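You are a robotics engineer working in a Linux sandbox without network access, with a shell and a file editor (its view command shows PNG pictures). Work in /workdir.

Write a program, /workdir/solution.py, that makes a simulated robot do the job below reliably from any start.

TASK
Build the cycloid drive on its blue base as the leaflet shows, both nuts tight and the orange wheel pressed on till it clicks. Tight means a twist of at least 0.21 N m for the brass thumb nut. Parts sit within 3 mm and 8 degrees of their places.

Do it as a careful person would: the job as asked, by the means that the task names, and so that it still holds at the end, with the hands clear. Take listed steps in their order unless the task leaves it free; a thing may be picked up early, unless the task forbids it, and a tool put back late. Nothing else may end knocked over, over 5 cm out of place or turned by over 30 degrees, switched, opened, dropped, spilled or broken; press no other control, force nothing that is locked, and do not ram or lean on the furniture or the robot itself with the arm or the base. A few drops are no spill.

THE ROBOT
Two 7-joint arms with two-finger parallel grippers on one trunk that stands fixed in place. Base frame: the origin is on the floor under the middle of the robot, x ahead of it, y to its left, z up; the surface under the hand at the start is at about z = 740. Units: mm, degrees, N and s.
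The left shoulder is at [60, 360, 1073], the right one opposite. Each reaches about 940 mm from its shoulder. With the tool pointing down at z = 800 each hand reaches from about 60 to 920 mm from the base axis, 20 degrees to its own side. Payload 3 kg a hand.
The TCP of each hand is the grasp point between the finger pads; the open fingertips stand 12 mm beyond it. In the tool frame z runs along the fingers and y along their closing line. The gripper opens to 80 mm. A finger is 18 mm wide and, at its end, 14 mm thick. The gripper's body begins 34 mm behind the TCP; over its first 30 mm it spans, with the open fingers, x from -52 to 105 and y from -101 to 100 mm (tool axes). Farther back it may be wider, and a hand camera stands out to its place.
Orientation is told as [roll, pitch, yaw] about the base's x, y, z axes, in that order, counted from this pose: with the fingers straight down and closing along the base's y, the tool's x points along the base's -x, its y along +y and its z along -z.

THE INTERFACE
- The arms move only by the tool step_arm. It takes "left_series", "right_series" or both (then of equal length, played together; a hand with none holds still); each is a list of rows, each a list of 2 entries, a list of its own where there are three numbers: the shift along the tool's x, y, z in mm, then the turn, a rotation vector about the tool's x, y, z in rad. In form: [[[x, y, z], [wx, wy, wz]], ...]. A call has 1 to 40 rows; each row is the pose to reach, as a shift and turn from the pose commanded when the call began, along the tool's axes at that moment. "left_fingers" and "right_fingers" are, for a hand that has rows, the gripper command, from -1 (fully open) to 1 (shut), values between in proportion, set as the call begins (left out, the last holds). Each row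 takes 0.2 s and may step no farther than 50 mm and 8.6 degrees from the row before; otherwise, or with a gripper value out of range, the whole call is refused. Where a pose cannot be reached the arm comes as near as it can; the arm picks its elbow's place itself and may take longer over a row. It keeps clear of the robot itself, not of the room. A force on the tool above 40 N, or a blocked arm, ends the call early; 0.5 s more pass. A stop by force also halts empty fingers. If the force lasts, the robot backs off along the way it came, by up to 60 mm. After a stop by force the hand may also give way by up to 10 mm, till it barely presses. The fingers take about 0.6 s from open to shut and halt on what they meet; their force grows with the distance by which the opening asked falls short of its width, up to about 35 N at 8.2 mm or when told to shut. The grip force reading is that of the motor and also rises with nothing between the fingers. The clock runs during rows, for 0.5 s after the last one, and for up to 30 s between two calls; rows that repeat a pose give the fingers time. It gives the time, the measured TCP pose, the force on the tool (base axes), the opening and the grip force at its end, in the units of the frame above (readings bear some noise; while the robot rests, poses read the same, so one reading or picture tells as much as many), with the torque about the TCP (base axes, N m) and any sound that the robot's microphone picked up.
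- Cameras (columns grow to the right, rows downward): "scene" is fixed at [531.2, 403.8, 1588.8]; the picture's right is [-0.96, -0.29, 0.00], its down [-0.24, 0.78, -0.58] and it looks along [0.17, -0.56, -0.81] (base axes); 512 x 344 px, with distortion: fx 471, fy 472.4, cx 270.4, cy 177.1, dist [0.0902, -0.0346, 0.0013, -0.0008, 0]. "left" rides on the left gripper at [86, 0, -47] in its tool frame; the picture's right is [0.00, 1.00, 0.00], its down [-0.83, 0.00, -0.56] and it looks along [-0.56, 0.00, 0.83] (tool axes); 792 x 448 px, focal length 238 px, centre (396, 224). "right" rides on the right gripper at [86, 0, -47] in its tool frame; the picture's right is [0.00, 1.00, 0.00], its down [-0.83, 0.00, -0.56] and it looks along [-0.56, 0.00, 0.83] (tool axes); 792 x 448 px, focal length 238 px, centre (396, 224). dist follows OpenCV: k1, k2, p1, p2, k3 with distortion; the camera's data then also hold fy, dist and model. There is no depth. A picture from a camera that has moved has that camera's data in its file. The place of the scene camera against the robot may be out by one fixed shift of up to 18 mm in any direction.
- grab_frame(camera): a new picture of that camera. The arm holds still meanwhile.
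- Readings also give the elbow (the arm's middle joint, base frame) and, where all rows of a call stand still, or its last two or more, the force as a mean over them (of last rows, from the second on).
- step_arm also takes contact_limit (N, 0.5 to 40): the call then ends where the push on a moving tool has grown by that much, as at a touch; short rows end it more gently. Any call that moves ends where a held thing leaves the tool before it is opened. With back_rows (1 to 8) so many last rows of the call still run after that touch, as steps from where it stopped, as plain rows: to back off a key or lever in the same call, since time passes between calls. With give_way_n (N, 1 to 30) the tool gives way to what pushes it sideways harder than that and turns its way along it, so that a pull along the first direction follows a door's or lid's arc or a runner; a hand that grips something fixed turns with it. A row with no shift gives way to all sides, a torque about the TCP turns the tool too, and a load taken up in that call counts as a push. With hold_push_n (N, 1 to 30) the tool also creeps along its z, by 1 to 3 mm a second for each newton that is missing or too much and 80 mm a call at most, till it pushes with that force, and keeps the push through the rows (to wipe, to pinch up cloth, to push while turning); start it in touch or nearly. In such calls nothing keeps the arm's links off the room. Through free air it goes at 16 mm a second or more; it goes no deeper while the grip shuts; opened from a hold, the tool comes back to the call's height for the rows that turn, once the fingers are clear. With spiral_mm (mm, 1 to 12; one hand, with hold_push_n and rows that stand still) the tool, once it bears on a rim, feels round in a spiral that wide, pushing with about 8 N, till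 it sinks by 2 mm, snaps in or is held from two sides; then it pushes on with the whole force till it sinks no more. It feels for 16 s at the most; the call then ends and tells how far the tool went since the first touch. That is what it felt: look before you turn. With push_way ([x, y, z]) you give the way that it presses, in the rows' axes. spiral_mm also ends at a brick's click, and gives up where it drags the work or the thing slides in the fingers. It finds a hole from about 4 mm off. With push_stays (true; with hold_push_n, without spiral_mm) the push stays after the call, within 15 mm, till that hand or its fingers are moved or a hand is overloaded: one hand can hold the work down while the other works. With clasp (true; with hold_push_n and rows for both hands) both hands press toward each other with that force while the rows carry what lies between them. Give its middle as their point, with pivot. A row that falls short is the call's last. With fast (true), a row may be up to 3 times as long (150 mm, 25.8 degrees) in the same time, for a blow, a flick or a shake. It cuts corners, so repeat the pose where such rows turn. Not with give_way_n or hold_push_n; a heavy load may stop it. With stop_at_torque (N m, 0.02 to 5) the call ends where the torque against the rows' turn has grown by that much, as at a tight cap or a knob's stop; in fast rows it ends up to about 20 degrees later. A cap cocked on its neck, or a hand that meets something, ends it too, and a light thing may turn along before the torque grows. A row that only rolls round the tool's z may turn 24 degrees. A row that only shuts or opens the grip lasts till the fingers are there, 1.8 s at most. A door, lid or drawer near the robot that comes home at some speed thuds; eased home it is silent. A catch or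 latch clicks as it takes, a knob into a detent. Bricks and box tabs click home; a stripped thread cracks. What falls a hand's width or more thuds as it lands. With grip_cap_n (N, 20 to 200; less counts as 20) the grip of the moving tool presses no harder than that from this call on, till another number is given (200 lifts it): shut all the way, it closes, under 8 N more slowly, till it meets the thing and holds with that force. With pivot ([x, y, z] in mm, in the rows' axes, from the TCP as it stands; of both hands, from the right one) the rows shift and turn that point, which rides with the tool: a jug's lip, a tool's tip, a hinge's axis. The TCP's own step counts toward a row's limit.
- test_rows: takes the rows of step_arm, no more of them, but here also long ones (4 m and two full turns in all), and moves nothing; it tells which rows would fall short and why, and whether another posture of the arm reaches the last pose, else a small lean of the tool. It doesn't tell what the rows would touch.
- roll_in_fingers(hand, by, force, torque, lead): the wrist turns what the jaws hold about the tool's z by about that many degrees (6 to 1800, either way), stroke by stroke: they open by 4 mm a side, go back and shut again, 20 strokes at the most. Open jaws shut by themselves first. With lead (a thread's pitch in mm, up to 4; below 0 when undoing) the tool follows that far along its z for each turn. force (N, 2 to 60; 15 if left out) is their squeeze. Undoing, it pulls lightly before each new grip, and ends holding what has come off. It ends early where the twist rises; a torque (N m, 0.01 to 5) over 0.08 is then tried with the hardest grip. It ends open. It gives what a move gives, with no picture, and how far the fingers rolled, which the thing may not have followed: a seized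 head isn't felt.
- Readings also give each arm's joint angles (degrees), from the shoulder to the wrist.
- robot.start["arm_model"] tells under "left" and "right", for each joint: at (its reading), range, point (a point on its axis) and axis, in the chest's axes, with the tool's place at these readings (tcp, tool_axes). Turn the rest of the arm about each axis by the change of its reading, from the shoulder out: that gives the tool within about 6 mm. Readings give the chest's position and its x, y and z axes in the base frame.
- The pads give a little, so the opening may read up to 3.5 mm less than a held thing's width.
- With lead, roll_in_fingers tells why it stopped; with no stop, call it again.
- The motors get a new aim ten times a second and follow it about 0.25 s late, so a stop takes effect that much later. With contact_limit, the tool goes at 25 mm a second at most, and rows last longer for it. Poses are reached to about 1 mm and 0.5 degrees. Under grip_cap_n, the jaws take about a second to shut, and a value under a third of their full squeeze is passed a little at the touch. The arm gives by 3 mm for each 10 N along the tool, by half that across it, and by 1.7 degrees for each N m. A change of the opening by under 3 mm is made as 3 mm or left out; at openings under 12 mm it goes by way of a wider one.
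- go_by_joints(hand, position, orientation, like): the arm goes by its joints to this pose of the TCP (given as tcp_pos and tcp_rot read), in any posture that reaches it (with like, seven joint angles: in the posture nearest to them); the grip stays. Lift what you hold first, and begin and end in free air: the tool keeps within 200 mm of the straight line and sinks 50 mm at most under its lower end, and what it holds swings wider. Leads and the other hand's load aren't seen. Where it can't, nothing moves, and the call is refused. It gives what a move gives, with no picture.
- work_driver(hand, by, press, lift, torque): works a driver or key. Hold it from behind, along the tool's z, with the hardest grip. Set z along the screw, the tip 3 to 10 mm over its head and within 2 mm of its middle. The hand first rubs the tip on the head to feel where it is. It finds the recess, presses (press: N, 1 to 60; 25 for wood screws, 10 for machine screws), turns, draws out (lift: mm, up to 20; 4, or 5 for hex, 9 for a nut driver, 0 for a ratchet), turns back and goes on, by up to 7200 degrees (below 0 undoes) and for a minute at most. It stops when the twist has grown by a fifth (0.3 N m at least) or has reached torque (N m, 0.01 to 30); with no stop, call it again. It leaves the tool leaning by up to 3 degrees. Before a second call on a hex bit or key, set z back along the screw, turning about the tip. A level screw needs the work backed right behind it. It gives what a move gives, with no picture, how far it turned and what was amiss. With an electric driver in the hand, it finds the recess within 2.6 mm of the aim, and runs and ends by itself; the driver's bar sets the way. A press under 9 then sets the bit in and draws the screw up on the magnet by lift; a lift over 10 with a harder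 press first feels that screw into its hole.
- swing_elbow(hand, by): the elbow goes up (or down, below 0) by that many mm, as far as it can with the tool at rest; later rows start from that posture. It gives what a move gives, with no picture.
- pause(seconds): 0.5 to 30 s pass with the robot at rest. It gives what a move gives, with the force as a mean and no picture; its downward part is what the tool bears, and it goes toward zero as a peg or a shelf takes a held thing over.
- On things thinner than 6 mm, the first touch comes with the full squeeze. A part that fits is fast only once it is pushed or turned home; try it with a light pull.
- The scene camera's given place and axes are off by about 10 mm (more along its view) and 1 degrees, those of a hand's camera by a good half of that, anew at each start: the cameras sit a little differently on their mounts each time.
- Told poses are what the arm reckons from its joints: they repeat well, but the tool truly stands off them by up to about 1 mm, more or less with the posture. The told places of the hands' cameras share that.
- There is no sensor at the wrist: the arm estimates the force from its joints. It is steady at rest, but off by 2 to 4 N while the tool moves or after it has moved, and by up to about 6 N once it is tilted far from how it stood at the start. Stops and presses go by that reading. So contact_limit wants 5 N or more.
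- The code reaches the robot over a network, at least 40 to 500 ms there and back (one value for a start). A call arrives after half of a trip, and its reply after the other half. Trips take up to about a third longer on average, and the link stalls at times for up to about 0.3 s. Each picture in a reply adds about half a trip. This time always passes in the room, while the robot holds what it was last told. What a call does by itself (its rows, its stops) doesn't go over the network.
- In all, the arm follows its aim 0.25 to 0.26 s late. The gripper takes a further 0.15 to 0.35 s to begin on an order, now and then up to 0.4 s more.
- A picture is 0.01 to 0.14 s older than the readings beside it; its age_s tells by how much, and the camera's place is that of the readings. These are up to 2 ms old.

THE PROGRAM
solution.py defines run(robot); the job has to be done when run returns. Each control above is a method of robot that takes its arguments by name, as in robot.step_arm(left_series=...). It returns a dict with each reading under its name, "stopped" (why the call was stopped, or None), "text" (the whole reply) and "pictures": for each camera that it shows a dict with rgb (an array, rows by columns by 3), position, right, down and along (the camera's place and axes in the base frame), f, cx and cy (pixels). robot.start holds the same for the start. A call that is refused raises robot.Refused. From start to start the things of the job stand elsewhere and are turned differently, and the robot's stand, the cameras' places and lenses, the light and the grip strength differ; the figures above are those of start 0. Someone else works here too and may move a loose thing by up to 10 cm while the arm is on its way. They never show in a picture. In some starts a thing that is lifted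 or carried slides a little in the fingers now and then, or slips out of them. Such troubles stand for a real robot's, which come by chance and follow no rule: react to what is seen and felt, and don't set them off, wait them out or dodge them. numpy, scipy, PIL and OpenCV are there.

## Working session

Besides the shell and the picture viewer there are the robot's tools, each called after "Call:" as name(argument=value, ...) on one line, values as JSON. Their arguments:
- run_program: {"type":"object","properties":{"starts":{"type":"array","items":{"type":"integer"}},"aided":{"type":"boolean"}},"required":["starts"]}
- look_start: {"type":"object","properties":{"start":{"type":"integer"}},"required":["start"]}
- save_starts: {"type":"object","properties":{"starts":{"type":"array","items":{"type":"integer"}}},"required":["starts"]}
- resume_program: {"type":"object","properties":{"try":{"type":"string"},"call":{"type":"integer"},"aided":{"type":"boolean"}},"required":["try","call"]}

Start 0 reads:
time_s: 0.0
left_tcp_pos: [485.0, 262.9, 1062.9]
left_tcp_rot: [0.0, 0.0, 0.0]
left_ft_force: [0.0, 0.0, 0.0]
left_wrist_torque: [0.0, 0.0, 0.0]
left_opening: 80.0
left_finger_force: 0.1
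left_joint angles: [5.1, -18.8, 7.3, 139.9, 2.8, 58.8, 10.6]
left_elbow: [35.0, 351.9, 1398.1]
right_tcp_pos: [526.1, -189.1, 1024.7]
right_tcp_rot: [0.0, 0.0, -0.1]
right_ft_force: [0.0, 0.0, 0.0]
right_wrist_torque: [0.0, 0.0, 0.0]
right_opening: 80.0
right_finger_force: 0.1
right_joint angles: [14.9, -5.5, 5.2, 132.3, 0.6, 53.2, 19.8]
right_elbow: [108.0, -339.9, 1394.8]
chest position: [-0.2, -0.0, 1073.0]
chest axes: [[1.0, -0.0004, 0.0], [0.0004, 1.0, 0.0], [0.0, 0.0, 1.0]]
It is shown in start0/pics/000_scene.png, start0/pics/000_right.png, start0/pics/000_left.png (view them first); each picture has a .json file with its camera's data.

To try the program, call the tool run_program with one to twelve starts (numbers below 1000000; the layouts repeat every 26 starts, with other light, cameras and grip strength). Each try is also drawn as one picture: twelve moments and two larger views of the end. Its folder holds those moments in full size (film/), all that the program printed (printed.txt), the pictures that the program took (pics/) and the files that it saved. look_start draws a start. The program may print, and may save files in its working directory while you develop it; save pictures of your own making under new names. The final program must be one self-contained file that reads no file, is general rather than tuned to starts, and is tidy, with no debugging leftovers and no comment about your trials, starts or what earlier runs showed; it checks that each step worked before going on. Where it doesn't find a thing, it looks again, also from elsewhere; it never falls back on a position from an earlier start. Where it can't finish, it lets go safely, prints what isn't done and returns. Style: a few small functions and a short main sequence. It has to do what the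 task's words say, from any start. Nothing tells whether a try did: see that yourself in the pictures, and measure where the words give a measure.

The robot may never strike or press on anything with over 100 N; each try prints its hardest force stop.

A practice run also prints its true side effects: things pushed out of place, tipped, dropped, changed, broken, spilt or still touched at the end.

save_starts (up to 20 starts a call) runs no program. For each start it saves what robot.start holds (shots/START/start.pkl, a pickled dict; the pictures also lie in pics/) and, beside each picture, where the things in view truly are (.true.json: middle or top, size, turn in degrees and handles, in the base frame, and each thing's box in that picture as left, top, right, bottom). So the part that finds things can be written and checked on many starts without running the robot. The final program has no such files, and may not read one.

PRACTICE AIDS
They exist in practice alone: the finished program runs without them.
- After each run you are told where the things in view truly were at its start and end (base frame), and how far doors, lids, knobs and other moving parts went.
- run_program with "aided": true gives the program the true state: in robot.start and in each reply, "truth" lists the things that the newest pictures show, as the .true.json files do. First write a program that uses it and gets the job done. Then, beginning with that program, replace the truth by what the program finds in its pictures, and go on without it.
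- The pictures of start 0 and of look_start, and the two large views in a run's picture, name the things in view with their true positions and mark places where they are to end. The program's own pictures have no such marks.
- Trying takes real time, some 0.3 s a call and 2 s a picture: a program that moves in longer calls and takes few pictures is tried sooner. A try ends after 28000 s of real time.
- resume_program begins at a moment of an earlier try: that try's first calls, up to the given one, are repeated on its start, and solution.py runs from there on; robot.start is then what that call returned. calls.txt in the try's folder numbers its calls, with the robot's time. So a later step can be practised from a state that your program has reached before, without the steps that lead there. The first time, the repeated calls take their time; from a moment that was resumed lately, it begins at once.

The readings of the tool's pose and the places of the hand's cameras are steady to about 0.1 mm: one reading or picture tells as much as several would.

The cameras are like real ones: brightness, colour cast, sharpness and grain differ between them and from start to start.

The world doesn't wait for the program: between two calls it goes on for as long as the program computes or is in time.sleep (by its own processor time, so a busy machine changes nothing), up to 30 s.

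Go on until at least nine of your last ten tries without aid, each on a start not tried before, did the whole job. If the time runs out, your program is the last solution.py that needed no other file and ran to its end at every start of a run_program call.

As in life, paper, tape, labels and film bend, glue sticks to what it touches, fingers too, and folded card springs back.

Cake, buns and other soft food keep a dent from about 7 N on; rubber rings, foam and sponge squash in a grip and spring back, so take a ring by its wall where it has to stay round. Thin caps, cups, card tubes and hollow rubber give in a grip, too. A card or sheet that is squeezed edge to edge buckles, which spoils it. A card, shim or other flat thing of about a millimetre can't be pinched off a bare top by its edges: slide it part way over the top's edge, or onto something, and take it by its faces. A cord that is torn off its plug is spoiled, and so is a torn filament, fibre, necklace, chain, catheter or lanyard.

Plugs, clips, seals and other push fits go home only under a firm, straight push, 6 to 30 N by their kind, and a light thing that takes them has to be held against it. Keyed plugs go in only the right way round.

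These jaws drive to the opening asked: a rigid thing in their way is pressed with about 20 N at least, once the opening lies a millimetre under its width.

```bash
cd /workdir; ls -laR . | head -50; cat start0/pics/*.json; nproc; free -g; python3 -c "import cv2, numpy, scipy; print(cv2.__version__, numpy.__version__, scipy.__version__)"
```

```text
.:
total 16
drwxr-xr-x  4 agent agent 4096 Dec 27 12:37 .
drwxr-xr-x 22 root  root  4096 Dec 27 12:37 ..
drwxr-xr-x  2 agent agent 4096 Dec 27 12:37 pics
drwxr-xr-x  3 agent agent 4096 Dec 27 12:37 start0

./pics:
total 8
drwxr-xr-x 2 agent agent 4096 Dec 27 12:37 .
drwxr-xr-x 4 agent agent 4096 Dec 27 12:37 ..

./start0:
total 12
drwxr-xr-x 3 agent agent 4096 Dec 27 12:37 .
drwxr-xr-x 4 agent agent 4096 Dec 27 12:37 ..
drwxr-xr-x 2 agent agent 4096 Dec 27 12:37 pics

./start0/pics:
total 1276
drwxr-xr-x 2 agent agent   4096 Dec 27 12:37 .
drwxr-xr-x 3 agent agent   4096 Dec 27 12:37 ..
-rw-r--r-- 1 agent agent    193 Jan  1  1970 000_left.json
-rw-r--r-- 1 agent agent 469716 Jan  1  1970 000_left.png
-rw-r--r-- 1 agent agent    196 Jan  1  1970 000_right.json
-rw-r--r-- 1 agent agent 519166 Jan  1  1970 000_right.png
-rw-r--r-- 1 agent agent    274 Jan  1  1970 000_scene.json
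-rw-r--r-- 1 agent agent 293791 Jan  1  1970 000_scene.png
{"position": [399.0, 262.5, 1110.5], "right": [-0.0004, 1.0, -0.0009], "down": [0.827, 0.0008, 0.5622], "along": [0.5622, -0.0005, -0.827], "f": 237.9, "cx": 396.0, "cy": 224.0, "age_s": 0.085}{"position": [439.7, -189.0, 1072.4], "right": [0.0008, 1.0, -0.0003], "down": [0.8273, -0.0006, 0.5618], "along": [0.5618, -0.0007, -0.8273], "f": 237.9, "cx": 396.0, "cy": 224.0, "age_s": 0.082}{"position": [531.2, 403.8, 1588.8], "right": [-0.9572, -0.2894, 0.0], "down": [-0.2355, 0.7792, -0.5809], "along": [0.1681, -0.556, -0.814], "f": 471.0, "cx": 270.4, "cy": 177.1, "fy": 472.4, "dist": [0.0902, -0.0346, 0.0013, -0.0008, 0], "model": "radial", "age_s": 0.094}2
               total        used        free      shared  buff/cache   available
Mem:               3           0           3           0           0           3
Swap:              0           0           0
4.12.0 2.3.5 1.16.1
```

View /workdir/start0/pics/000_scene.png

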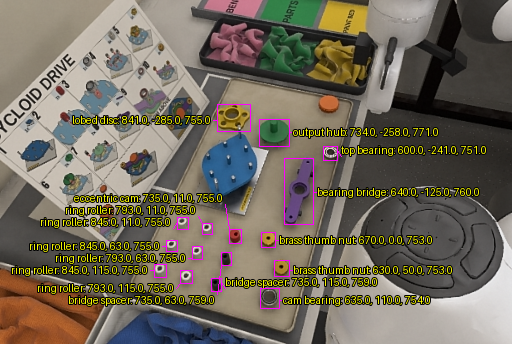

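View /workdir/start0/pics/000_right.png

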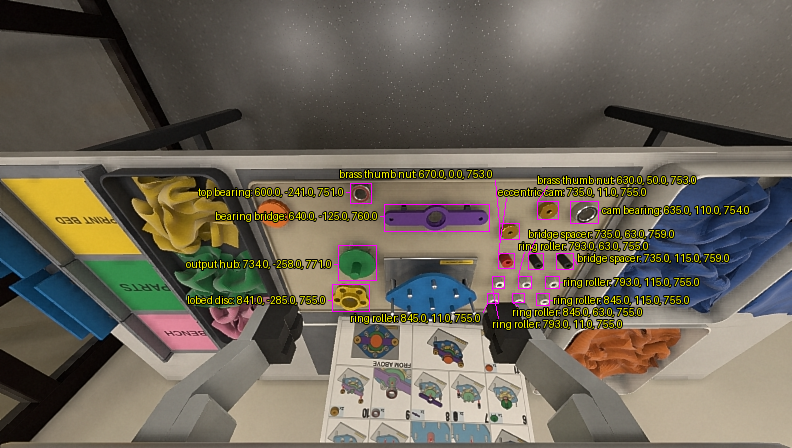

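View /workdir/start0/pics/000_left.png

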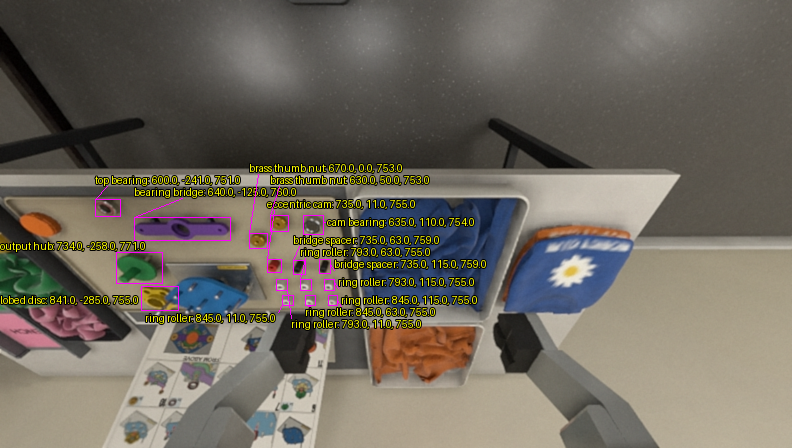

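Call:
save_starts(starts=[0,1,2,3,4,5,6,7,8,9,10,11,12])

```text
shots/0: start.pkl, pics/000_scene.true.json, pics/000_right.true.json, pics/000_left.true.json
shots/1: start.pkl, pics/000_scene.true.json, pics/000_right.true.json, pics/000_left.true.json
shots/2: start.pkl, pics/000_scene.true.json, pics/000_right.true.json, pics/000_left.true.json
shots/3: start.pkl, pics/000_scene.true.json, pics/000_right.true.json, pics/000_left.true.json
shots/4: start.pkl, pics/000_scene.true.json, pics/000_right.true.json, pics/000_left.true.json
shots/5: start.pkl, pics/000_scene.true.json, pics/000_right.true.json, pics/000_left.true.json
shots/6: start.pkl, pics/000_scene.true.json, pics/000_right.true.json, pics/000_left.true.json
shots/7: start.pkl, pics/000_scene.true.json, pics/000_right.true.json, pics/000_left.true.json
shots/8: start.pkl, pics/000_scene.true.json, pics/000_right.true.json, pics/000_left.true.json
shots/9: start.pkl, pics/000_scene.true.json, pics/000_right.true.json, pics/000_left.true.json
shots/10: start.pkl, pics/000_scene.true.json, pics/000_right.true.json, pics/000_left.true.json
shots/11: start.pkl, pics/000_scene.true.json, pics/000_right.true.json, pics/000_left.true.json
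shots/12: start.pkl, pics/000_scene.true.json, pics/000_right.true.json, pics/000_left.true.json
```

```bash
cd /workdir; ls shots/0 shots/0/pics; cat shots/0/pics/000_scene.true.json; echo; cat shots/0/pics/000_right.true.json; python3 -c "
import pickle
s=pickle.load(open('shots/0/start.pkl','rb'))
for k,v in s.items():
    if k=='pictures':
        for c,p in v.items(): print(c,{a:(b if a!='rgb' else b.shape) for a,b in p.items()})
    else: print(k,':',v)
"
```

```text
shots/0:
pics
start.pkl

shots/0/pics:
000_left.json
000_left.png
000_left.true.json
000_right.json
000_right.png
000_right.true.json
000_scene.json
000_scene.png
000_scene.true.json
{"time_s": 0.0, "things": [{"name": "ring roller", "centre": [845.0, 115.0, 755.0], "size": [18.0, 17.0, 18.0], "yaw": -90.0, "tilt": 0, "foot_top_z": [746.0, 764.0], "box": [154, 264, 166, 277]}, {"name": "ring roller", "centre": [845.0, 63.0, 755.0], "size": [18.0, 17.0, 18.0], "yaw": -90.0, "tilt": 0, "foot_top_z": [746.0, 764.0], "box": [166, 240, 177, 251]}, {"name": "ring roller", "centre": [845.0, 11.0, 755.0], "size": [18.0, 17.0, 18.0], "yaw": -90.0, "tilt": 0, "foot_top_z": [746.0, 764.0], "box": [177, 217, 188, 229]}, {"name": "ring roller", "centre": [793.0, 115.0, 755.0], "size": [18.0, 17.0, 18.0], "yaw": -90.0, "tilt": 0, "foot_top_z": [746.0, 764.0], "box": [180, 270, 192, 283]}, {"name": "ring roller", "centre": [793.0, 63.0, 755.0], "size": [18.0, 17.0, 18.0], "yaw": -90.0, "tilt": 0, "foot_top_z": [746.0, 764.0], "box": [192, 246, 202, 259]}, {"name": "ring roller", "centre": [793.0, 11.0, 755.0], "size": [18.0, 17.0, 18.0], "yaw": -90.0, "tilt": 0, "foot_top_z": [746.0, 764.0], "box": [202, 223, 212, 234]}, {"name": "bridge spacer", "centre": [735.0, 115.0, 759.0], "size": [16.0, 15.0, 26.0], "yaw": -90.0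, "tilt": 0, "foot_top_z": [746.0, 771.0], "box": [211, 278, 221, 291]}, {"name": "bridge spacer", "centre": [735.0, 63.0, 759.0], "size": [16.0, 15.0, 26.0], "yaw": -90.0, "tilt": 0, "foot_top_z": [746.0, 771.0], "box": [221, 252, 231, 265]}, {"name": "eccentric cam", "centre": [735.0, 11.0, 755.0], "size": [20.0, 20.0, 19.0], "yaw": -90.0, "tilt": 0, "foot_top_z": [746.0, 765.0], "box": [229, 229, 241, 243]}, {"name": "cam bearing", "centre": [635.0, 110.0, 754.0], "size": [32.0, 31.0, 16.0], "yaw": 180.0, "tilt": 0, "foot_top_z": [746.0, 762.0], "box": [260, 288, 279, 308]}, {"name": "lobed disc", "centre": [841.0, -285.0, 755.0], "size": [78.0, 75.0, 18.0], "yaw": -63.0, "tilt": 0, "foot_top_z": [746.0, 764.0], "box": [217, 104, 250, 131]}, {"name": "output hub", "centre": [734.0, -258.0, 771.0], "size": [68.0, 66.0, 50.0], "yaw": 2.0, "tilt": 0, "foot_top_z": [746.0, 796.0], "box": [259, 119, 289, 146]}, {"name": "bearing bridge", "centre": [640.0, -125.0, 760.0], "size": [163.0, 43.0, 8.0], "yaw": -90.0, "tilt": 0, "foot_top_z": [756.0, 764.0], "box": [284, 158, 313, 224]}, {"name": "top bearing", "centre": [600.0, -241.0, 751.0], "size": [30.0, 29.0, 10.0], "yaw": 93.0, "tilt": 0, "foot_top_z": [746.0, 756.0], "box": [323, 146, 337, 160]}, {"name": "brass thumb nut", "centre": [630.0, 50.0, 753.0], "size": [28.0, 27.0, 15.0], "yaw": 180.0, "tilt": 0, "foot_top_z": [746.0, 761.0], "box": [274, 260, 289, 276]}, {"name": "brass thumb nut", "centre": [670.0, 0.0, 753.0], "size": [28.0, 27.0, 15.0], "yaw": 180.0, "tilt": 0, "foot_top_z": [746.0, 761.0], "box": [261, 232, 275, 247]}]}
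{"time_s": 0.0, "things": [{"name": "ring roller", "centre": [845.0, 115.0, 755.0], "size": [18.0, 17.0, 18.0], "yaw": -90.0, "tilt": 0, "foot_top_z": [746.0, 764.0], "box": [536, 293, 549, 305]}, {"name": "ring roller", "centre": [845.0, 63.0, 755.0], "size": [18.0, 17.0, 18.0], "yaw": -90.0, "tilt": 0, "foot_top_z": [746.0, 764.0], "box": [512, 293, 524, 302]}, {"name": "ring roller", "centre": [845.0, 11.0, 755.0], "size": [18.0, 17.0, 18.0], "yaw": -90.0, "tilt": 0, "foot_top_z": [746.0, 764.0], "box": [487, 293, 498, 303]}, {"name": "ring roller", "centre": [793.0, 115.0, 755.0], "size": [18.0, 17.0, 18.0], "yaw": -90.0, "tilt": 0, "foot_top_z": [746.0, 764.0], "box": [545, 276, 559, 288]}, {"name": "ring roller", "centre": [793.0, 63.0, 755.0], "size": [18.0, 17.0, 18.0], "yaw": -90.0, "tilt": 0, "foot_top_z": [746.0, 764.0], "box": [518, 276, 531, 288]}, {"name": "ring roller", "centre": [793.0, 11.0, 755.0], "size": [18.0, 17.0, 18.0], "yaw": -90.0, "tilt": 0, "foot_top_z": [746.0, 764.0], "box": [492, 276, 504, 288]}, {"name": "bridge spacer", "centre": [735.0, 115.0, 759.0], "size": [16.0, 15.0, 26.0], "yaw": -90.0, "tilt": 0, "foot_top_z": [746.0, 771.0], "box": [556, 253, 573, 269]}, {"name": "bridge spacer", "centre": [735.0, 63.0, 759.0], "size": [16.0, 15.0, 26.0], "yaw": -90.0, "tilt": 0, "foot_top_z": [746.0, 771.0], "box": [528, 253, 543, 269]}, {"name": "eccentric cam", "centre": [735.0, 11.0, 755.0], "size": [20.0, 20.0, 19.0], "yaw": -90.0, "tilt": 0, "foot_top_z": [746.0, 765.0], "box": [498, 253, 514, 268]}, {"name": "cam bearing", "centre": [635.0, 110.0, 754.0], "size": [32.0, 31.0, 16.0], "yaw": 180.0, "tilt": 0, "foot_top_z": [746.0, 762.0], "box": [570, 201, 598, 223]}, {"name": "lobed disc", "centre": [841.0, -285.0, 755.0], "size": [78.0, 75.0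, 18.0], "yaw": -63.0, "tilt": 0, "foot_top_z": [746.0, 764.0], "box": [332, 284, 369, 311]}, {"name": "output hub", "centre": [734.0, -258.0, 771.0], "size": [68.0, 66.0, 50.0], "yaw": 2.0, "tilt": 0, "foot_top_z": [746.0, 796.0], "box": [338, 245, 376, 280]}, {"name": "bearing bridge", "centre": [640.0, -125.0, 760.0], "size": [163.0, 43.0, 8.0], "yaw": -90.0, "tilt": 0, "foot_top_z": [756.0, 764.0], "box": [384, 204, 489, 231]}, {"name": "top bearing", "centre": [600.0, -241.0, 751.0], "size": [30.0, 29.0, 10.0], "yaw": 93.0, "tilt": 0, "foot_top_z": [746.0, 756.0], "box": [350, 183, 371, 203]}, {"name": "brass thumb nut", "centre": [630.0, 50.0, 753.0], "size": [28.0, 27.0, 15.0], "yaw": 180.0, "tilt": 0, "foot_top_z": [746.0, 761.0], "box": [537, 201, 558, 219]}, {"name": "brass thumb nut", "centre": [670.0, 0.0, 753.0], "size": [28.0, 27.0, 15.0], "yaw": 180.0, "tilt": 0, "foot_top_z": [746.0, 761.0], "box": [499, 223, 519, 239]}]}stopped : None
text : time_s: 0.0
left_tcp_pos: [485.0, 262.9, 1062.9]
left_tcp_rot: [0.0, 0.0, 0.0]
left_ft_force: [0.0, 0.0, 0.0]
left_wrist_torque: [0.0, 0.0, 0.0]
left_opening: 80.0
left_finger_force: 0.1
left_joint angles: [5.1, -18.8, 7.3, 139.9, 2.8, 58.8, 10.6]
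left_elbow: [35.0, 351.9, 1398.1]
right_tcp_pos: [526.1, -189.1, 1024.7]
right_tcp_rot: [0.0, 0.0, -0.1]
right_ft_force: [0.0, 0.0, 0.0]
right_wrist_torque: [0.0, 0.0, 0.0]
right_opening: 80.0
right_finger_force: 0.1
right_joint angles: [14.9, -5.5, 5.2, 132.3, 0.6, 53.2, 19.8]
right_elbow: [108.0, -339.9, 1394.8]
chest position: [-0.2, -0.0, 1073.0]
chest axes: [[1.0, -0.0004, 0.0], [0.0004, 1.0, 0.0], [0.0, 0.0, 1.0]]
time_s : 0.0
left_tcp_pos : [485.0, 262.9, 1062.9]
left_tcp_rot : [0.0, 0.0, 0.0]
left_ft_force : [0.0, 0.0, 0.0]
left_wrist_torque : [0.0, 0.0, 0.0]
left_opening : 80.0
left_finger_force : 0.1
left_joint angles : [5.1, -18.8, 7.3, 139.9, 2.8, 58.8, 10.6]
left_elbow : [35.0, 351.9, 1398.1]
right_tcp_pos : [526.1, -189.1, 1024.7]
right_tcp_rot : [0.0, 0.0, -0.1]
right_ft_force : [0.0, 0.0, 0.0]
right_wrist_torque : [0.0, 0.0, 0.0]
right_opening : 80.0
right_finger_force : 0.1
right_joint angles : [14.9, -5.5, 5.2, 132.3, 0.6, 53.2, 19.8]
right_elbow : [108.0, -339.9, 1394.8]
chest position : [-0.2, -0.0, 1073.0]
chest axes : [[1.0, -0.0004, 0.0], [0.0004, 1.0, 0.0], [0.0, 0.0, 1.0]]
scene {'position': array([ 531.2,  403.8, 1588.8]), 'right': array([-0.9572, -0.2894,  0.    ]), 'down': array([-0.2355,  0.7792, -0.5809]), 'along': array([ 0.1681, -0.556 , -0.814 ]), 'f': 471.0, 'cx': 270.4, 'cy': 177.1, 'fy': 472.4, 'dist': array([ 0.0902, -0.0346,  0.0013, -0.0008,  0.    ]), 'model': 'radial', 'age_s': 0.094, 'rgb': (344, 512, 3)}
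right {'position': array([ 439.7, -189. , 1072.4]), 'right': array([ 8.e-04,  1.e+00, -3.e-04]), 'down': array([ 8.273e-01, -6.000e-04,  5.618e-01]), 'along': array([ 5.618e-01, -7.000e-04, -8.273e-01]), 'f': 237.9, 'cx': 396.0, 'cy': 224.0, 'age_s': 0.082, 'rgb': (448, 792, 3)}
left {'position': array([ 399. ,  262.5, 1110.5]), 'right': array([-4.e-04,  1.e+00, -9.e-04]), 'down': array([8.270e-01, 8.000e-04, 5.622e-01]), 'along': array([ 5.622e-01, -5.000e-04, -8.270e-01]), 'f': 237.9, 'cx': 396.0, 'cy': 224.0, 'age_s': 0.085, 'rgb': (448, 792, 3)}
arm_model : {'left': {'at': [5.14, -18.84, 7.3, 139.92, 2.78, 58.81, 10.6], 'range': [[-164.0, 164.0], [-99.0, 99.0], [-164.0, 164.0], [6.0, 174.0], [-164.0, 164.0], [-33.0, 179.0], [-209.0, 119.0]], 'point': [[60.0, 360.0, 0.0], [60.0, 360.0, 0.0], [-41.6, 369.1, 299.1], [34.6, 351.8, 325.5], [398.6, 279.4, 197.1], [398.6, 279.4, 197.1], [485.1, 263.1, 90.1]], 'axis': [[0.0, 0.0, -1.0], [0.0895, 0.996, 0.0], [0.3216, -0.0289, -0.9464], [0.2087, 0.9771, 0.0411], [-0.8408, 0.1578, 0.5179], [0.1841, 0.9829, -0.0005], [0.0001, 0.0005, 1.0]], 'slides': [False, False, False, False, False, False, False], 'tcp': [485.1, 263.1, -9.9], 'tool_axes': [[-1.0, 0.0001, 0.0001], [0.0001, 1.0, -0.0005], [-0.0001, -0.0005, -1.0]]}, 'right': {'at': [14.86, -5.53, 5.24, 132.27, 0.64, 53.25, 19.79], 'range': [[-164.0, 164.0], [-99.0, 99.0], [-164.0, 164.0], [6.0, 174.0], [-164.0, 164.0], [-33.0, 179.0], [-209.0, 119.0]], 'point': [[60.0, -360.0, 0.0], [60.0, -360.0, 0.0], [30.6, -367.8, 314.5], [107.7, -339.5, 322.4], [443.5, -218.4, 158.7], [443.5, -218.4, 158.7], [526.3, -188.7, 51.6]], 'axis': [[0.0, 0.0, 1.0], [-0.2564, 0.9666, 0.0], [-0.0931, -0.0247, 0.9954], [-0.3432, 0.9392, -0.0088], [0.7542, 0.27, -0.5986], [-0.337, 0.9415, 0.0002], [-0.0003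, 0.0, -1.0]], 'slides': [False, False, False, False, False, False, False], 'tcp': [526.3, -188.7, -48.4], 'tool_axes': [[-1.0, 0.0017, 0.0003], [0.0017, 1.0, 0.0], [-0.0003, 0.0, -1.0]]}}
```

Call:
save_starts(starts=[13,14,15,16,17,18,19,20,21,22,23,24,25])

```text
shots/13: start.pkl, pics/000_scene.true.json, pics/000_right.true.json, pics/000_left.true.json
shots/14: start.pkl, pics/000_scene.true.json, pics/000_right.true.json, pics/000_left.true.json
shots/15: start.pkl, pics/000_scene.true.json, pics/000_right.true.json, pics/000_left.true.json
shots/16: start.pkl, pics/000_scene.true.json, pics/000_right.true.json, pics/000_left.true.json
shots/17: start.pkl, pics/000_scene.true.json, pics/000_right.true.json, pics/000_left.true.json
shots/18: start.pkl, pics/000_scene.true.json, pics/000_right.true.json, pics/000_left.true.json
shots/19: start.pkl, pics/000_scene.true.json, pics/000_right.true.json, pics/000_left.true.json
shots/20: start.pkl, pics/000_scene.true.json, pics/000_right.true.json, pics/000_left.true.json
shots/21: start.pkl, pics/000_scene.true.json, pics/000_right.true.json, pics/000_left.true.json
shots/22: start.pkl, pics/000_scene.true.json, pics/000_right.true.json, pics/000_left.true.json
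shots/23: start.pkl, pics/000_scene.true.json, pics/000_right.true.json, pics/000_left.true.json
shots/24: start.pkl, pics/000_scene.true.json, pics/000_right.true.json, pics/000_left.true.json
shots/25: start.pkl, pics/000_scene.true.json, pics/000_right.true.json, pics/000_left.true.json
```

```bash
cd /workdir; python3 -c "
import pickle, json, numpy as np
from PIL import Image
ims=[]
for i in range(26):
    s=pickle.load(open(f'shots/{i}/start.pkl','rb'))
    th={}
    for c in ['scene','right','left']:
        for t in json.load(open(f'shots/{i}/pics/000_{c}.true.json'))['things']:
            th[(t['name'],tuple(t['centre']))]=t
    print(i,s['left_tcp_pos'],s['left_tcp_rot'],s['right_tcp_pos'],s['right_tcp_rot'],s['chest position'],s['chest axes'][0], s['pictures']['scene']['position'], s['pictures']['right']['f'],s['pictures']['left']['f'], s['pictures']['right']['rgb'].shape)
    print('   ',' | '.join(f\"{k[0].split()[-1][:4]} {k[1][0]:.0f},{k[1][1]:.0f},{k[1][2]:.0f} y{t['yaw']:.0f}\" for k,t in th.items()))
    ims.append(s['pictures']['scene']['rgb'])
print([i.shape for i in ims])
for k in range(3):
    sub=ims[k*9:k*9+9]
    while len(sub)<9: sub.append(np.zeros_like(ims[0]))
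    Image.fromarray(np.vstack([np.hstack(sub[r*3:r*3+3]) for r in range(3)])).save(f'pics/scenes{k}.png')
"
```

```text
0 [485.0, 262.9, 1062.9] [0.0, 0.0, 0.0] [526.1, -189.1, 1024.7] [0.0, 0.0, -0.1] [-0.2, -0.0, 1073.0] [1.0, -0.0004, 0.0] [ 531.2  403.8 1588.8] 237.9 237.9 (448, 792, 3)
    roll 845,115,755 y-90 | roll 845,63,755 y-90 | roll 845,11,755 y-90 | roll 793,115,755 y-90 | roll 793,63,755 y-90 | roll 793,11,755 y-90 | spac 735,115,759 y-90 | spac 735,63,759 y-90 | cam 735,11,755 y-90 | bear 635,110,754 y180 | disc 841,-285,755 y-63 | hub 734,-258,771 y2 | brid 640,-125,760 y-90 | bear 600,-241,751 y93 | nut 630,50,753 y180 | nut 670,0,753 y180
1 [505.8, 316.1, 1028.1] [-0.1, 0.0, 0.2] [519.7, -131.6, 1099.5] [0.0, 0.0, -0.1] [0.1, -0.0, 1073.1] [1.0, -0.0004, 0.0] [ 372.1  689.5 1178.5] 237.9 237.9 (448, 792, 3)
    roll 845,165,755 y-90 | roll 845,113,755 y-90 | roll 845,61,755 y-90 | roll 793,165,755 y-90 | roll 793,113,755 y-90 | roll 793,61,755 y-90 | spac 735,165,759 y-90 | spac 735,113,759 y-90 | cam 735,61,755 y-90 | bear 635,160,754 y180 | disc 841,-237,755 y-30 | hub 717,-275,771 y-90 | brid 640,-75,760 y-90 | bear 694,-187,751 y109 | nut 630,100,753 y180 | nut 670,50,753 y180
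2 [482.6, 239.5, 1009.1] [0.0, 0.0, -0.1] [573.9, -243.5, 1066.6] [0.0, 0.1, 0.0] [0.0, 0.1, 1073.0] [1.0, -0.0004, 0.0] [ 484.1  352.7 1590.8] 237.9 237.9 (448, 792, 3)
    roll 845,65,755 y-90 | roll 845,13,755 y-90 | roll 845,-39,755 y-90 | roll 793,65,755 y-90 | roll 793,13,755 y-90 | roll 793,-39,755 y-90 | spac 735,65,759 y-90 | spac 735,13,759 y-90 | cam 735,-39,755 y-90 | bear 635,60,754 y180 | disc 830,-338,755 y-167 | hub 717,-375,771 y-90 | brid 640,-175,760 y-90 | bear 664,-289,751 y-155 | nut 630,0,753 y180 | nut 670,-50,753 y180
3 [622.3, 209.8, 1019.9] [0.0, 0.0, 0.0] [585.5, -287.4, 1091.5] [0.0, 0.0, 0.0] [-0.1, -0.0, 1072.9] [1.0, 0.0, 0.0] [ 467.5 -923.5 1766.2] 237.9 237.9 (448, 792, 3)
    roll 845,65,755 y-90 | roll 845,13,755 y-90 | roll 845,-39,755 y-90 | roll 793,65,755 y-90 | roll 793,13,755 y-90 | roll 793,-39,755 y-90 | spac 735,65,759 y-90 | spac 735,13,759 y-90 | cam 735,-39,755 y-90 | bear 635,60,754 y180 | disc 818,-376,755 y-75 | hub 717,-375,771 y-90 | brid 640,-175,760 y-90 | bear 761,-300,751 y173 | nut 630,0,753 y180 | nut 670,-50,753 y180
4 [548.6, 252.6, 1098.4] [0.0, 0.0, 0.0] [481.0, -246.5, 1075.1] [0.0, 0.0, 0.0] [0.1, -0.1, 1073.0] [1.0, -0.0004, 0.0] [ 206.4  543.5 1153.4] 237.9 237.9 (448, 792, 3)
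    roll 845,65,755 y-90 | roll 845,13,755 y-90 | roll 845,-39,755 y-90 | roll 793,65,755 y-90 | roll 793,13,755 y-90 | roll 793,-39,755 y-90 | spac 735,65,759 y-90 | spac 735,13,759 y-90 | cam 735,-39,755 y-90 | bear 635,60,754 y180 | disc 835,-324,755 y11 | hub 805,-424,771 y-23 | brid 640,-175,760 y-90 | bear 717,-290,751 y-98 | nut 630,0,753 y180 | nut 670,-50,753 y180
5 [531.2, 241.0, 1043.0] [0.0, 0.0, 0.0] [481.2, -222.9, 1093.7] [0.0, 0.0, -0.1] [-0.1, 0.1, 1072.9] [1.0, 0.0, 0.0] [ 559.4 -732.6 1418.6] 237.9 237.9 (448, 792, 3)
    roll 845,65,755 y-90 | roll 845,13,755 y-90 | roll 845,-39,755 y-90 | roll 793,65,755 y-90 | roll 793,13,755 y-90 | roll 793,-39,755 y-90 | spac 735,65,759 y-90 | spac 735,13,759 y-90 | cam 735,-39,755 y-90 | bear 635,60,754 y180 | disc 818,-376,755 y-75 | hub 717,-375,771 y-90 | brid 640,-175,760 y-90 | bear 625,-315,751 y123 | nut 630,0,753 y180 | nut 670,-50,753 y180
6 [597.8, 189.8, 1108.6] [0.0, 0.0, -0.1] [606.4, -322.9, 1029.7] [0.0, 0.0, 0.0] [0.2, -0.1, 1072.9] [1.0, -0.0004, 0.0] [ 267.1  537.  1069.7] 237.9 237.9 (448, 792, 3)
    roll 845,65,755 y-90 | roll 845,13,755 y-90 | roll 845,-39,755 y-90 | roll 793,65,755 y-90 | roll 793,13,755 y-90 | roll 793,-39,755 y-90 | spac 735,65,759 y-90 | spac 735,13,759 y-90 | cam 735,-39,755 y-90 | bear 635,60,754 y180 | disc 743,-318,755 y91 | hub 708,-424,771 y90 | brid 640,-175,760 y-90 | bear 646,-334,751 y97 | nut 630,0,753 y180 | nut 670,-50,753 y180
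7 [620.2, 318.1, 1066.9] [0.0, 0.1, 0.0] [622.7, -124.3, 1054.1] [0.0, 0.0, -0.1] [0.1, -0.1, 1073.0] [1.0, -0.0004, 0.0] [ 244.7  652.6 1213.3] 237.9 237.9 (448, 792, 3)
    roll 845,165,755 y-90 | roll 845,113,755 y-90 | roll 845,61,755 y-90 | roll 793,165,755 y-90 | roll 793,113,755 y-90 | roll 793,61,755 y-90 | spac 735,165,759 y-90 | spac 735,113,759 y-90 | cam 735,61,755 y-90 | bear 635,160,754 y180 | disc 818,-276,755 y-75 | hub 717,-275,771 y-90 | brid 640,-75,760 y-90 | bear 729,-192,751 y75 | nut 630,100,753 y180 | nut 670,50,753 y180
8 [658.3, 142.3, 1066.4] [0.0, 0.0, -0.1] [505.2, -326.1, 1012.5] [0.0, 0.0, -0.1] [-0.2, -0.2, 1073.0] [1.0, -0.0004, 0.0] [ 544.4 -417.1 1716. ] 237.9 237.9 (448, 792, 3)
    roll 845,-35,755 y-90 | roll 845,-87,755 y-90 | roll 845,-139,755 y-90 | roll 793,-35,755 y-90 | roll 793,-87,755 y-90 | roll 793,-139,755 y-90 | spac 735,-35,759 y-90 | spac 735,-87,759 y-90 | cam 735,-139,755 y-90 | bear 635,-40,754 y180 | disc 850,-462,755 y130 | hub 717,-475,771 y-90 | brid 640,-275,760 y-90 | bear 717,-397,751 y-117 | nut 630,-100,753 y180 | nut 670,-150,753 y180
9 [616.4, 281.4, 1026.0] [0.0, 0.0, -0.1] [566.0, -262.5, 1054.2] [0.0, 0.1, -0.1] [0.0, -0.0, 1073.2] [1.0, -0.0004, 0.0] [ 553.3 -221.2 1749. ] 237.9 237.9 (448, 792, 3)
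    roll 845,65,755 y-90 | roll 845,13,755 y-90 | roll 845,-39,755 y-90 | roll 793,65,755 y-90 | roll 793,13,755 y-90 | roll 793,-39,755 y-90 | spac 735,65,759 y-90 | spac 735,13,759 y-90 | cam 735,-39,755 y-90 | bear 635,60,754 y180 | disc 834,-342,755 y-25 | hub 715,-422,771 y-164 | brid 640,-175,760 y-90 | bear 639,-324,751 y121 | nut 630,0,753 y180 | nut 670,-50,753 y180
10 [486.4, 252.3, 1087.7] [0.0, -0.1, -0.1] [490.9, -237.3, 1099.8] [0.0, -0.1, 0.0] [0.1, 0.0, 1073.2] [1.0, -0.0004, 0.0] [ 287.   607.2 1189.7] 237.9 237.9 (448, 792, 3)
    roll 845,115,755 y-90 | roll 845,63,755 y-90 | roll 845,11,755 y-90 | roll 793,115,755 y-90 | roll 793,63,755 y-90 | roll 793,11,755 y-90 | spac 735,115,759 y-90 | spac 735,63,759 y-90 | cam 735,11,755 y-90 | bear 635,110,754 y180 | disc 818,-326,755 y-75 | hub 717,-325,771 y-90 | brid 640,-125,760 y-90 | bear 698,-229,751 y-39 | nut 630,50,753 y180 | nut 670,0,753 y180
11 [645.2, 245.8, 1009.9] [0.0, 0.0, -0.1] [576.9, -215.1, 1070.7] [0.0, 0.0, 0.0] [-0.3, 0.1, 1073.1] [1.0, -0.0004, 0.0] [ 248.6  564.  1149.2] 237.9 237.9 (448, 792, 3)
    roll 845,65,755 y-90 | roll 845,13,755 y-90 | roll 845,-39,755 y-90 | roll 793,65,755 y-90 | roll 793,13,755 y-90 | roll 793,-39,755 y-90 | spac 735,65,759 y-90 | spac 735,13,759 y-90 | cam 735,-39,755 y-90 | bear 635,60,754 y180 | disc 818,-376,755 y-75 | hub 717,-375,771 y-90 | brid 640,-175,760 y-90 | bear 643,-331,751 y64 | nut 630,0,753 y180 | nut 670,-50,753 y180
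12 [518.9, 190.1, 1059.5] [0.0, 0.1, -0.2] [602.9, -246.0, 1075.2] [0.0, 0.0, -0.1] [-0.0, -0.3, 1073.0] [1.0, -0.0004, 0.0] [ 565.5 -169.9 1719. ] 237.9 237.9 (448, 792, 3)
    roll 845,65,755 y-90 | roll 845,13,755 y-90 | roll 845,-39,755 y-90 | roll 793,65,755 y-90 | roll 793,13,755 y-90 | roll 793,-39,755 y-90 | spac 735,65,759 y-90 | spac 735,13,759 y-90 | cam 735,-39,755 y-90 | bear 635,60,754 y180 | disc 843,-361,755 y-122 | hub 709,-331,771 y-96 | brid 640,-175,760 y-90 | bear 699,-213,751 y-33 | nut 630,0,753 y180 | nut 670,-50,753 y180
13 [406.6, 55.8, 1061.1] [0.0, 0.0, 0.0] [507.9, -333.6, 1028.3] [0.0, -0.1, 0.1] [-0.1, 0.1, 1072.9] [1.0, 0.0, 0.0] [ 466.6  340.  1505.3] 237.9 237.9 (448, 792, 3)
    roll 845,-35,755 y-90 | roll 845,-87,755 y-90 | roll 845,-139,755 y-90 | roll 793,-35,755 y-90 | roll 793,-87,755 y-90 | roll 793,-139,755 y-90 | spac 735,-35,759 y-90 | spac 735,-87,759 y-90 | cam 735,-139,755 y-90 | bear 635,-40,754 y180 | disc 840,-449,755 y-113 | hub 726,-514,771 y46 | brid 640,-275,760 y-90 | bear 653,-395,751 y75 | nut 630,-100,753 y180 | nut 670,-150,753 y180
14 [546.0, 176.0, 1003.6] [0.0, -0.1, 0.2] [577.3, -289.9, 1077.3] [0.0, 0.0, 0.0] [0.1, 0.2, 1073.1] [1.0, 0.0, 0.0] [  442.7 -1030.2  1665.3] 237.9 237.9 (448, 792, 3)
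    roll 845,65,755 y-90 | roll 845,13,755 y-90 | roll 845,-39,755 y-90 | roll 793,65,755 y-90 | roll 793,13,755 y-90 | roll 793,-39,755 y-90 | spac 735,65,759 y-90 | spac 735,13,759 y-90 | cam 735,-39,755 y-90 | bear 635,60,754 y180 | disc 818,-376,755 y-75 | hub 717,-417,771 y-9 | brid 640,-175,760 y-90 | bear 600,-307,751 y140 | nut 630,0,753 y180 | nut 670,-50,753 y180
15 [545.3, 275.2, 1095.8] [0.0, 0.0, -0.1] [582.8, -201.3, 1026.9] [0.0, 0.0, -0.1] [0.1, 0.1, 1073.0] [1.0, -0.0004, 0.0] [ 516.8  193.3 1673.5] 237.9 237.9 (448, 792, 3)
    roll 845,165,755 y-90 | roll 845,113,755 y-90 | roll 845,61,755 y-90 | roll 793,165,755 y-90 | roll 793,113,755 y-90 | roll 793,61,755 y-90 | spac 735,165,759 y-90 | spac 735,113,759 y-90 | cam 735,61,755 y-90 | bear 635,160,754 y180 | disc 817,-243,755 y60 | hub 706,-257,771 y97 | brid 640,-75,760 y-90 | bear 668,-331,751 y62 | nut 630,100,753 y180 | nut 670,50,753 y180
16 [612.7, 148.5, 1106.7] [0.0, -0.1, -0.1] [582.6, -349.3, 1027.8] [0.0, 0.0, -0.1] [0.1, -0.1, 1073.2] [1.0, -0.0004, 0.0] [ 363.  -465.2 2062.9] 237.9 237.9 (448, 792, 3)
    roll 845,-35,755 y-90 | roll 845,-87,755 y-90 | roll 845,-139,755 y-90 | roll 793,-35,755 y-90 | roll 793,-87,755 y-90 | roll 793,-139,755 y-90 | spac 735,-35,759 y-90 | spac 735,-87,759 y-90 | cam 735,-139,755 y-90 | bear 635,-40,754 y180 | disc 804,-491,755 y-3 | hub 717,-475,771 y-90 | brid 640,-275,760 y-90 | bear 635,-410,751 y180 | nut 630,-100,753 y180 | nut 670,-150,753 y180
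17 [541.9, 154.5, 1046.7] [0.0, -0.1, 0.0] [544.5, -200.7, 1089.9] [0.0, 0.0, -0.1] [0.1, 0.1, 1073.2] [1.0, -0.0004, 0.0] [ 213.3  499.5 1067.8] 237.9 237.9 (448, 792, 3)
    roll 845,65,755 y-90 | roll 845,13,755 y-90 | roll 845,-39,755 y-90 | roll 793,65,755 y-90 | roll 793,13,755 y-90 | roll 793,-39,755 y-90 | spac 735,65,759 y-90 | spac 735,13,759 y-90 | cam 735,-39,755 y-90 | bear 635,60,754 y180 | disc 844,-406,755 y38 | hub 718,-329,771 y-74 | brid 640,-175,760 y-90 | bear 798,-306,751 y-24 | nut 630,0,753 y180 | nut 670,-50,753 y180
18 [486.5, 242.4, 1067.1] [0.0, 0.0, 0.0] [536.0, -248.4, 1060.7] [0.0, 0.0, 0.0] [-0.0, -0.1, 1073.1] [1.0, 0.0, 0.0] [ 638.8  625.4 1339.1] 237.9 237.9 (448, 792, 3)
    roll 845,115,755 y-90 | roll 845,63,755 y-90 | roll 845,11,755 y-90 | roll 793,115,755 y-90 | roll 793,63,755 y-90 | roll 793,11,755 y-90 | spac 735,115,759 y-90 | spac 735,63,759 y-90 | cam 735,11,755 y-90 | bear 635,110,754 y180 | disc 818,-326,755 y-75 | hub 717,-325,771 y-90 | brid 640,-125,760 y-90 | bear 696,-220,751 y-82 | nut 630,50,753 y180 | nut 670,0,753 y180
19 [480.5, 67.3, 1039.0] [0.1, 0.0, 0.0] [521.7, -331.6, 1067.8] [0.0, 0.0, 0.0] [0.1, 0.1, 1072.9] [1.0, 0.0, 0.0] [ 543.4 -294.4 1716.4] 237.9 237.9 (448, 792, 3)
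    roll 845,-35,755 y-90 | roll 845,-87,755 y-90 | roll 845,-139,755 y-90 | roll 793,-35,755 y-90 | roll 793,-87,755 y-90 | roll 793,-139,755 y-90 | spac 735,-35,759 y-90 | spac 735,-87,759 y-90 | cam 735,-139,755 y-90 | bear 635,-40,754 y180 | disc 818,-476,755 y-75 | hub 717,-475,771 y-90 | brid 640,-275,760 y-90 | bear 623,-396,751 y-171 | nut 630,-100,753 y180 | nut 670,-150,753 y180
20 [600.8, 175.9, 1035.0] [0.0, 0.0, 0.0] [479.5, -245.8, 1100.3] [0.0, 0.0, -0.1] [-0.1, 0.0, 1073.0] [1.0, 0.0, 0.0] [ 563.1  981.  1169.1] 237.9 237.9 (448, 792, 3)
    roll 845,65,755 y-90 | roll 845,13,755 y-90 | roll 845,-39,755 y-90 | roll 793,65,755 y-90 | roll 793,13,755 y-90 | roll 793,-39,755 y-90 | spac 735,65,759 y-90 | spac 735,13,759 y-90 | cam 735,-39,755 y-90 | bear 635,60,754 y180 | disc 846,-332,755 y66 | hub 717,-375,771 y-90 | brid 640,-175,760 y-90 | bear 635,-310,751 y180 | nut 630,0,753 y180 | nut 670,-50,753 y180
21 [613.8, 291.5, 1107.0] [0.0, 0.0, 0.0] [528.6, -165.4, 1108.5] [0.0, 0.0, -0.1] [-0.3, -0.1, 1073.0] [1.0, -0.0004, 0.0] [ 220.3  519.8 1317.8] 237.9 237.9 (448, 792, 3)
    roll 845,115,755 y-90 | roll 845,63,755 y-90 | roll 845,11,755 y-90 | roll 793,115,755 y-90 | roll 793,63,755 y-90 | roll 793,11,755 y-90 | spac 735,115,759 y-90 | spac 735,63,759 y-90 | cam 735,11,755 y-90 | bear 635,110,754 y180 | disc 818,-326,755 y-75 | hub 717,-325,771 y-90 | brid 640,-125,760 y-90 | bear 635,-260,751 y180 | nut 630,50,753 y180 | nut 670,0,753 y180
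22 [532.3, 203.1, 1032.6] [0.0, 0.0, 0.0] [590.9, -199.9, 1068.6] [0.0, 0.1, -0.1] [-0.1, 0.0, 1073.1] [1.0, -0.0004, 0.0] [ 277.   587.6 1095.5] 237.9 237.9 (448, 792, 3)
    roll 845,115,755 y-90 | roll 845,63,755 y-90 | roll 845,11,755 y-90 | roll 793,115,755 y-90 | roll 793,63,755 y-90 | roll 793,11,755 y-90 | spac 735,115,759 y-90 | spac 735,63,759 y-90 | cam 735,11,755 y-90 | bear 635,110,754 y180 | disc 829,-277,755 y-57 | hub 717,-325,771 y-90 | brid 640,-125,760 y-90 | bear 823,-387,751 y-23 | nut 630,50,753 y180 | nut 670,0,753 y180
23 [547.3, 258.3, 1063.9] [0.0, 0.0, 0.0] [605.8, -307.7, 1080.8] [0.0, 0.0, -0.1] [-0.1, 0.1, 1073.1] [1.0, -0.0004, 0.0] [ 301.   625.3 1080. ] 237.9 237.9 (448, 792, 3)
    roll 845,65,755 y-90 | roll 845,13,755 y-90 | roll 845,-39,755 y-90 | roll 793,65,755 y-90 | roll 793,13,755 y-90 | roll 793,-39,755 y-90 | spac 735,65,759 y-90 | spac 735,13,759 y-90 | cam 735,-39,755 y-90 | bear 635,60,754 y180 | disc 818,-349,755 y12 | hub 683,-316,771 y99 | brid 640,-175,760 y-90 | bear 697,-205,751 y-98 | nut 630,0,753 y180 | nut 670,-50,753 y180
24 [511.2, 145.3, 1104.3] [0.0, 0.0, 0.0] [568.6, -285.3, 1098.3] [0.0, 0.0, 0.0] [-0.1, -0.0, 1073.0] [1.0, 0.0, 0.0] [ 557.2 -205.4 1726.4] 237.9 237.9 (448, 792, 3)
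    roll 845,65,755 y-90 | roll 845,13,755 y-90 | roll 845,-39,755 y-90 | roll 793,65,755 y-90 | roll 793,13,755 y-90 | roll 793,-39,755 y-90 | spac 735,65,759 y-90 | spac 735,13,759 y-90 | cam 735,-39,755 y-90 | bear 635,60,754 y180 | disc 835,-413,755 y18 | hub 698,-322,771 y-21 | brid 640,-175,760 y-90 | bear 696,-116,751 y57 | nut 630,0,753 y180 | nut 670,-50,753 y180
25 [566.9, 249.6, 1047.0] [0.0, 0.0, 0.0] [644.4, -268.5, 1033.9] [0.0, 0.0, -0.1] [-0.1, 0.0, 1072.8] [1.0, -0.0004, 0.0] [ 146.5  481.4 1096.2] 237.9 237.9 (448, 792, 3)
    roll 845,65,755 y-90 | roll 845,13,755 y-90 | roll 845,-39,755 y-90 | roll 793,65,755 y-90 | roll 793,13,755 y-90 | roll 793,-39,755 y-90 | spac 735,65,759 y-90 | spac 735,13,759 y-90 | cam 735,-39,755 y-90 | bear 635,60,754 y180 | disc 839,-361,755 y30 | hub 721,-394,771 y95 | brid 640,-175,760 y-90 | bear 607,-292,751 y149 | nut 630,0,753 y180 | nut 670,-50,753 y180
[(344, 512, 3), (344, 512, 3), (344, 512, 3), (344, 512, 3), (344, 512, 3), (344, 512, 3), (344, 512, 3), (344, 512, 3), (344, 512, 3), (344, 512, 3), (344, 512, 3), (344, 512, 3), (344, 512, 3), (344, 512, 3), (344, 512, 3), (344, 512, 3), (344, 512, 3), (344, 512, 3), (344, 512, 3), (344, 512, 3), (344, 512, 3), (344, 512, 3), (344, 512, 3), (344, 512, 3), (344, 512, 3), (344, 512, 3)]
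```

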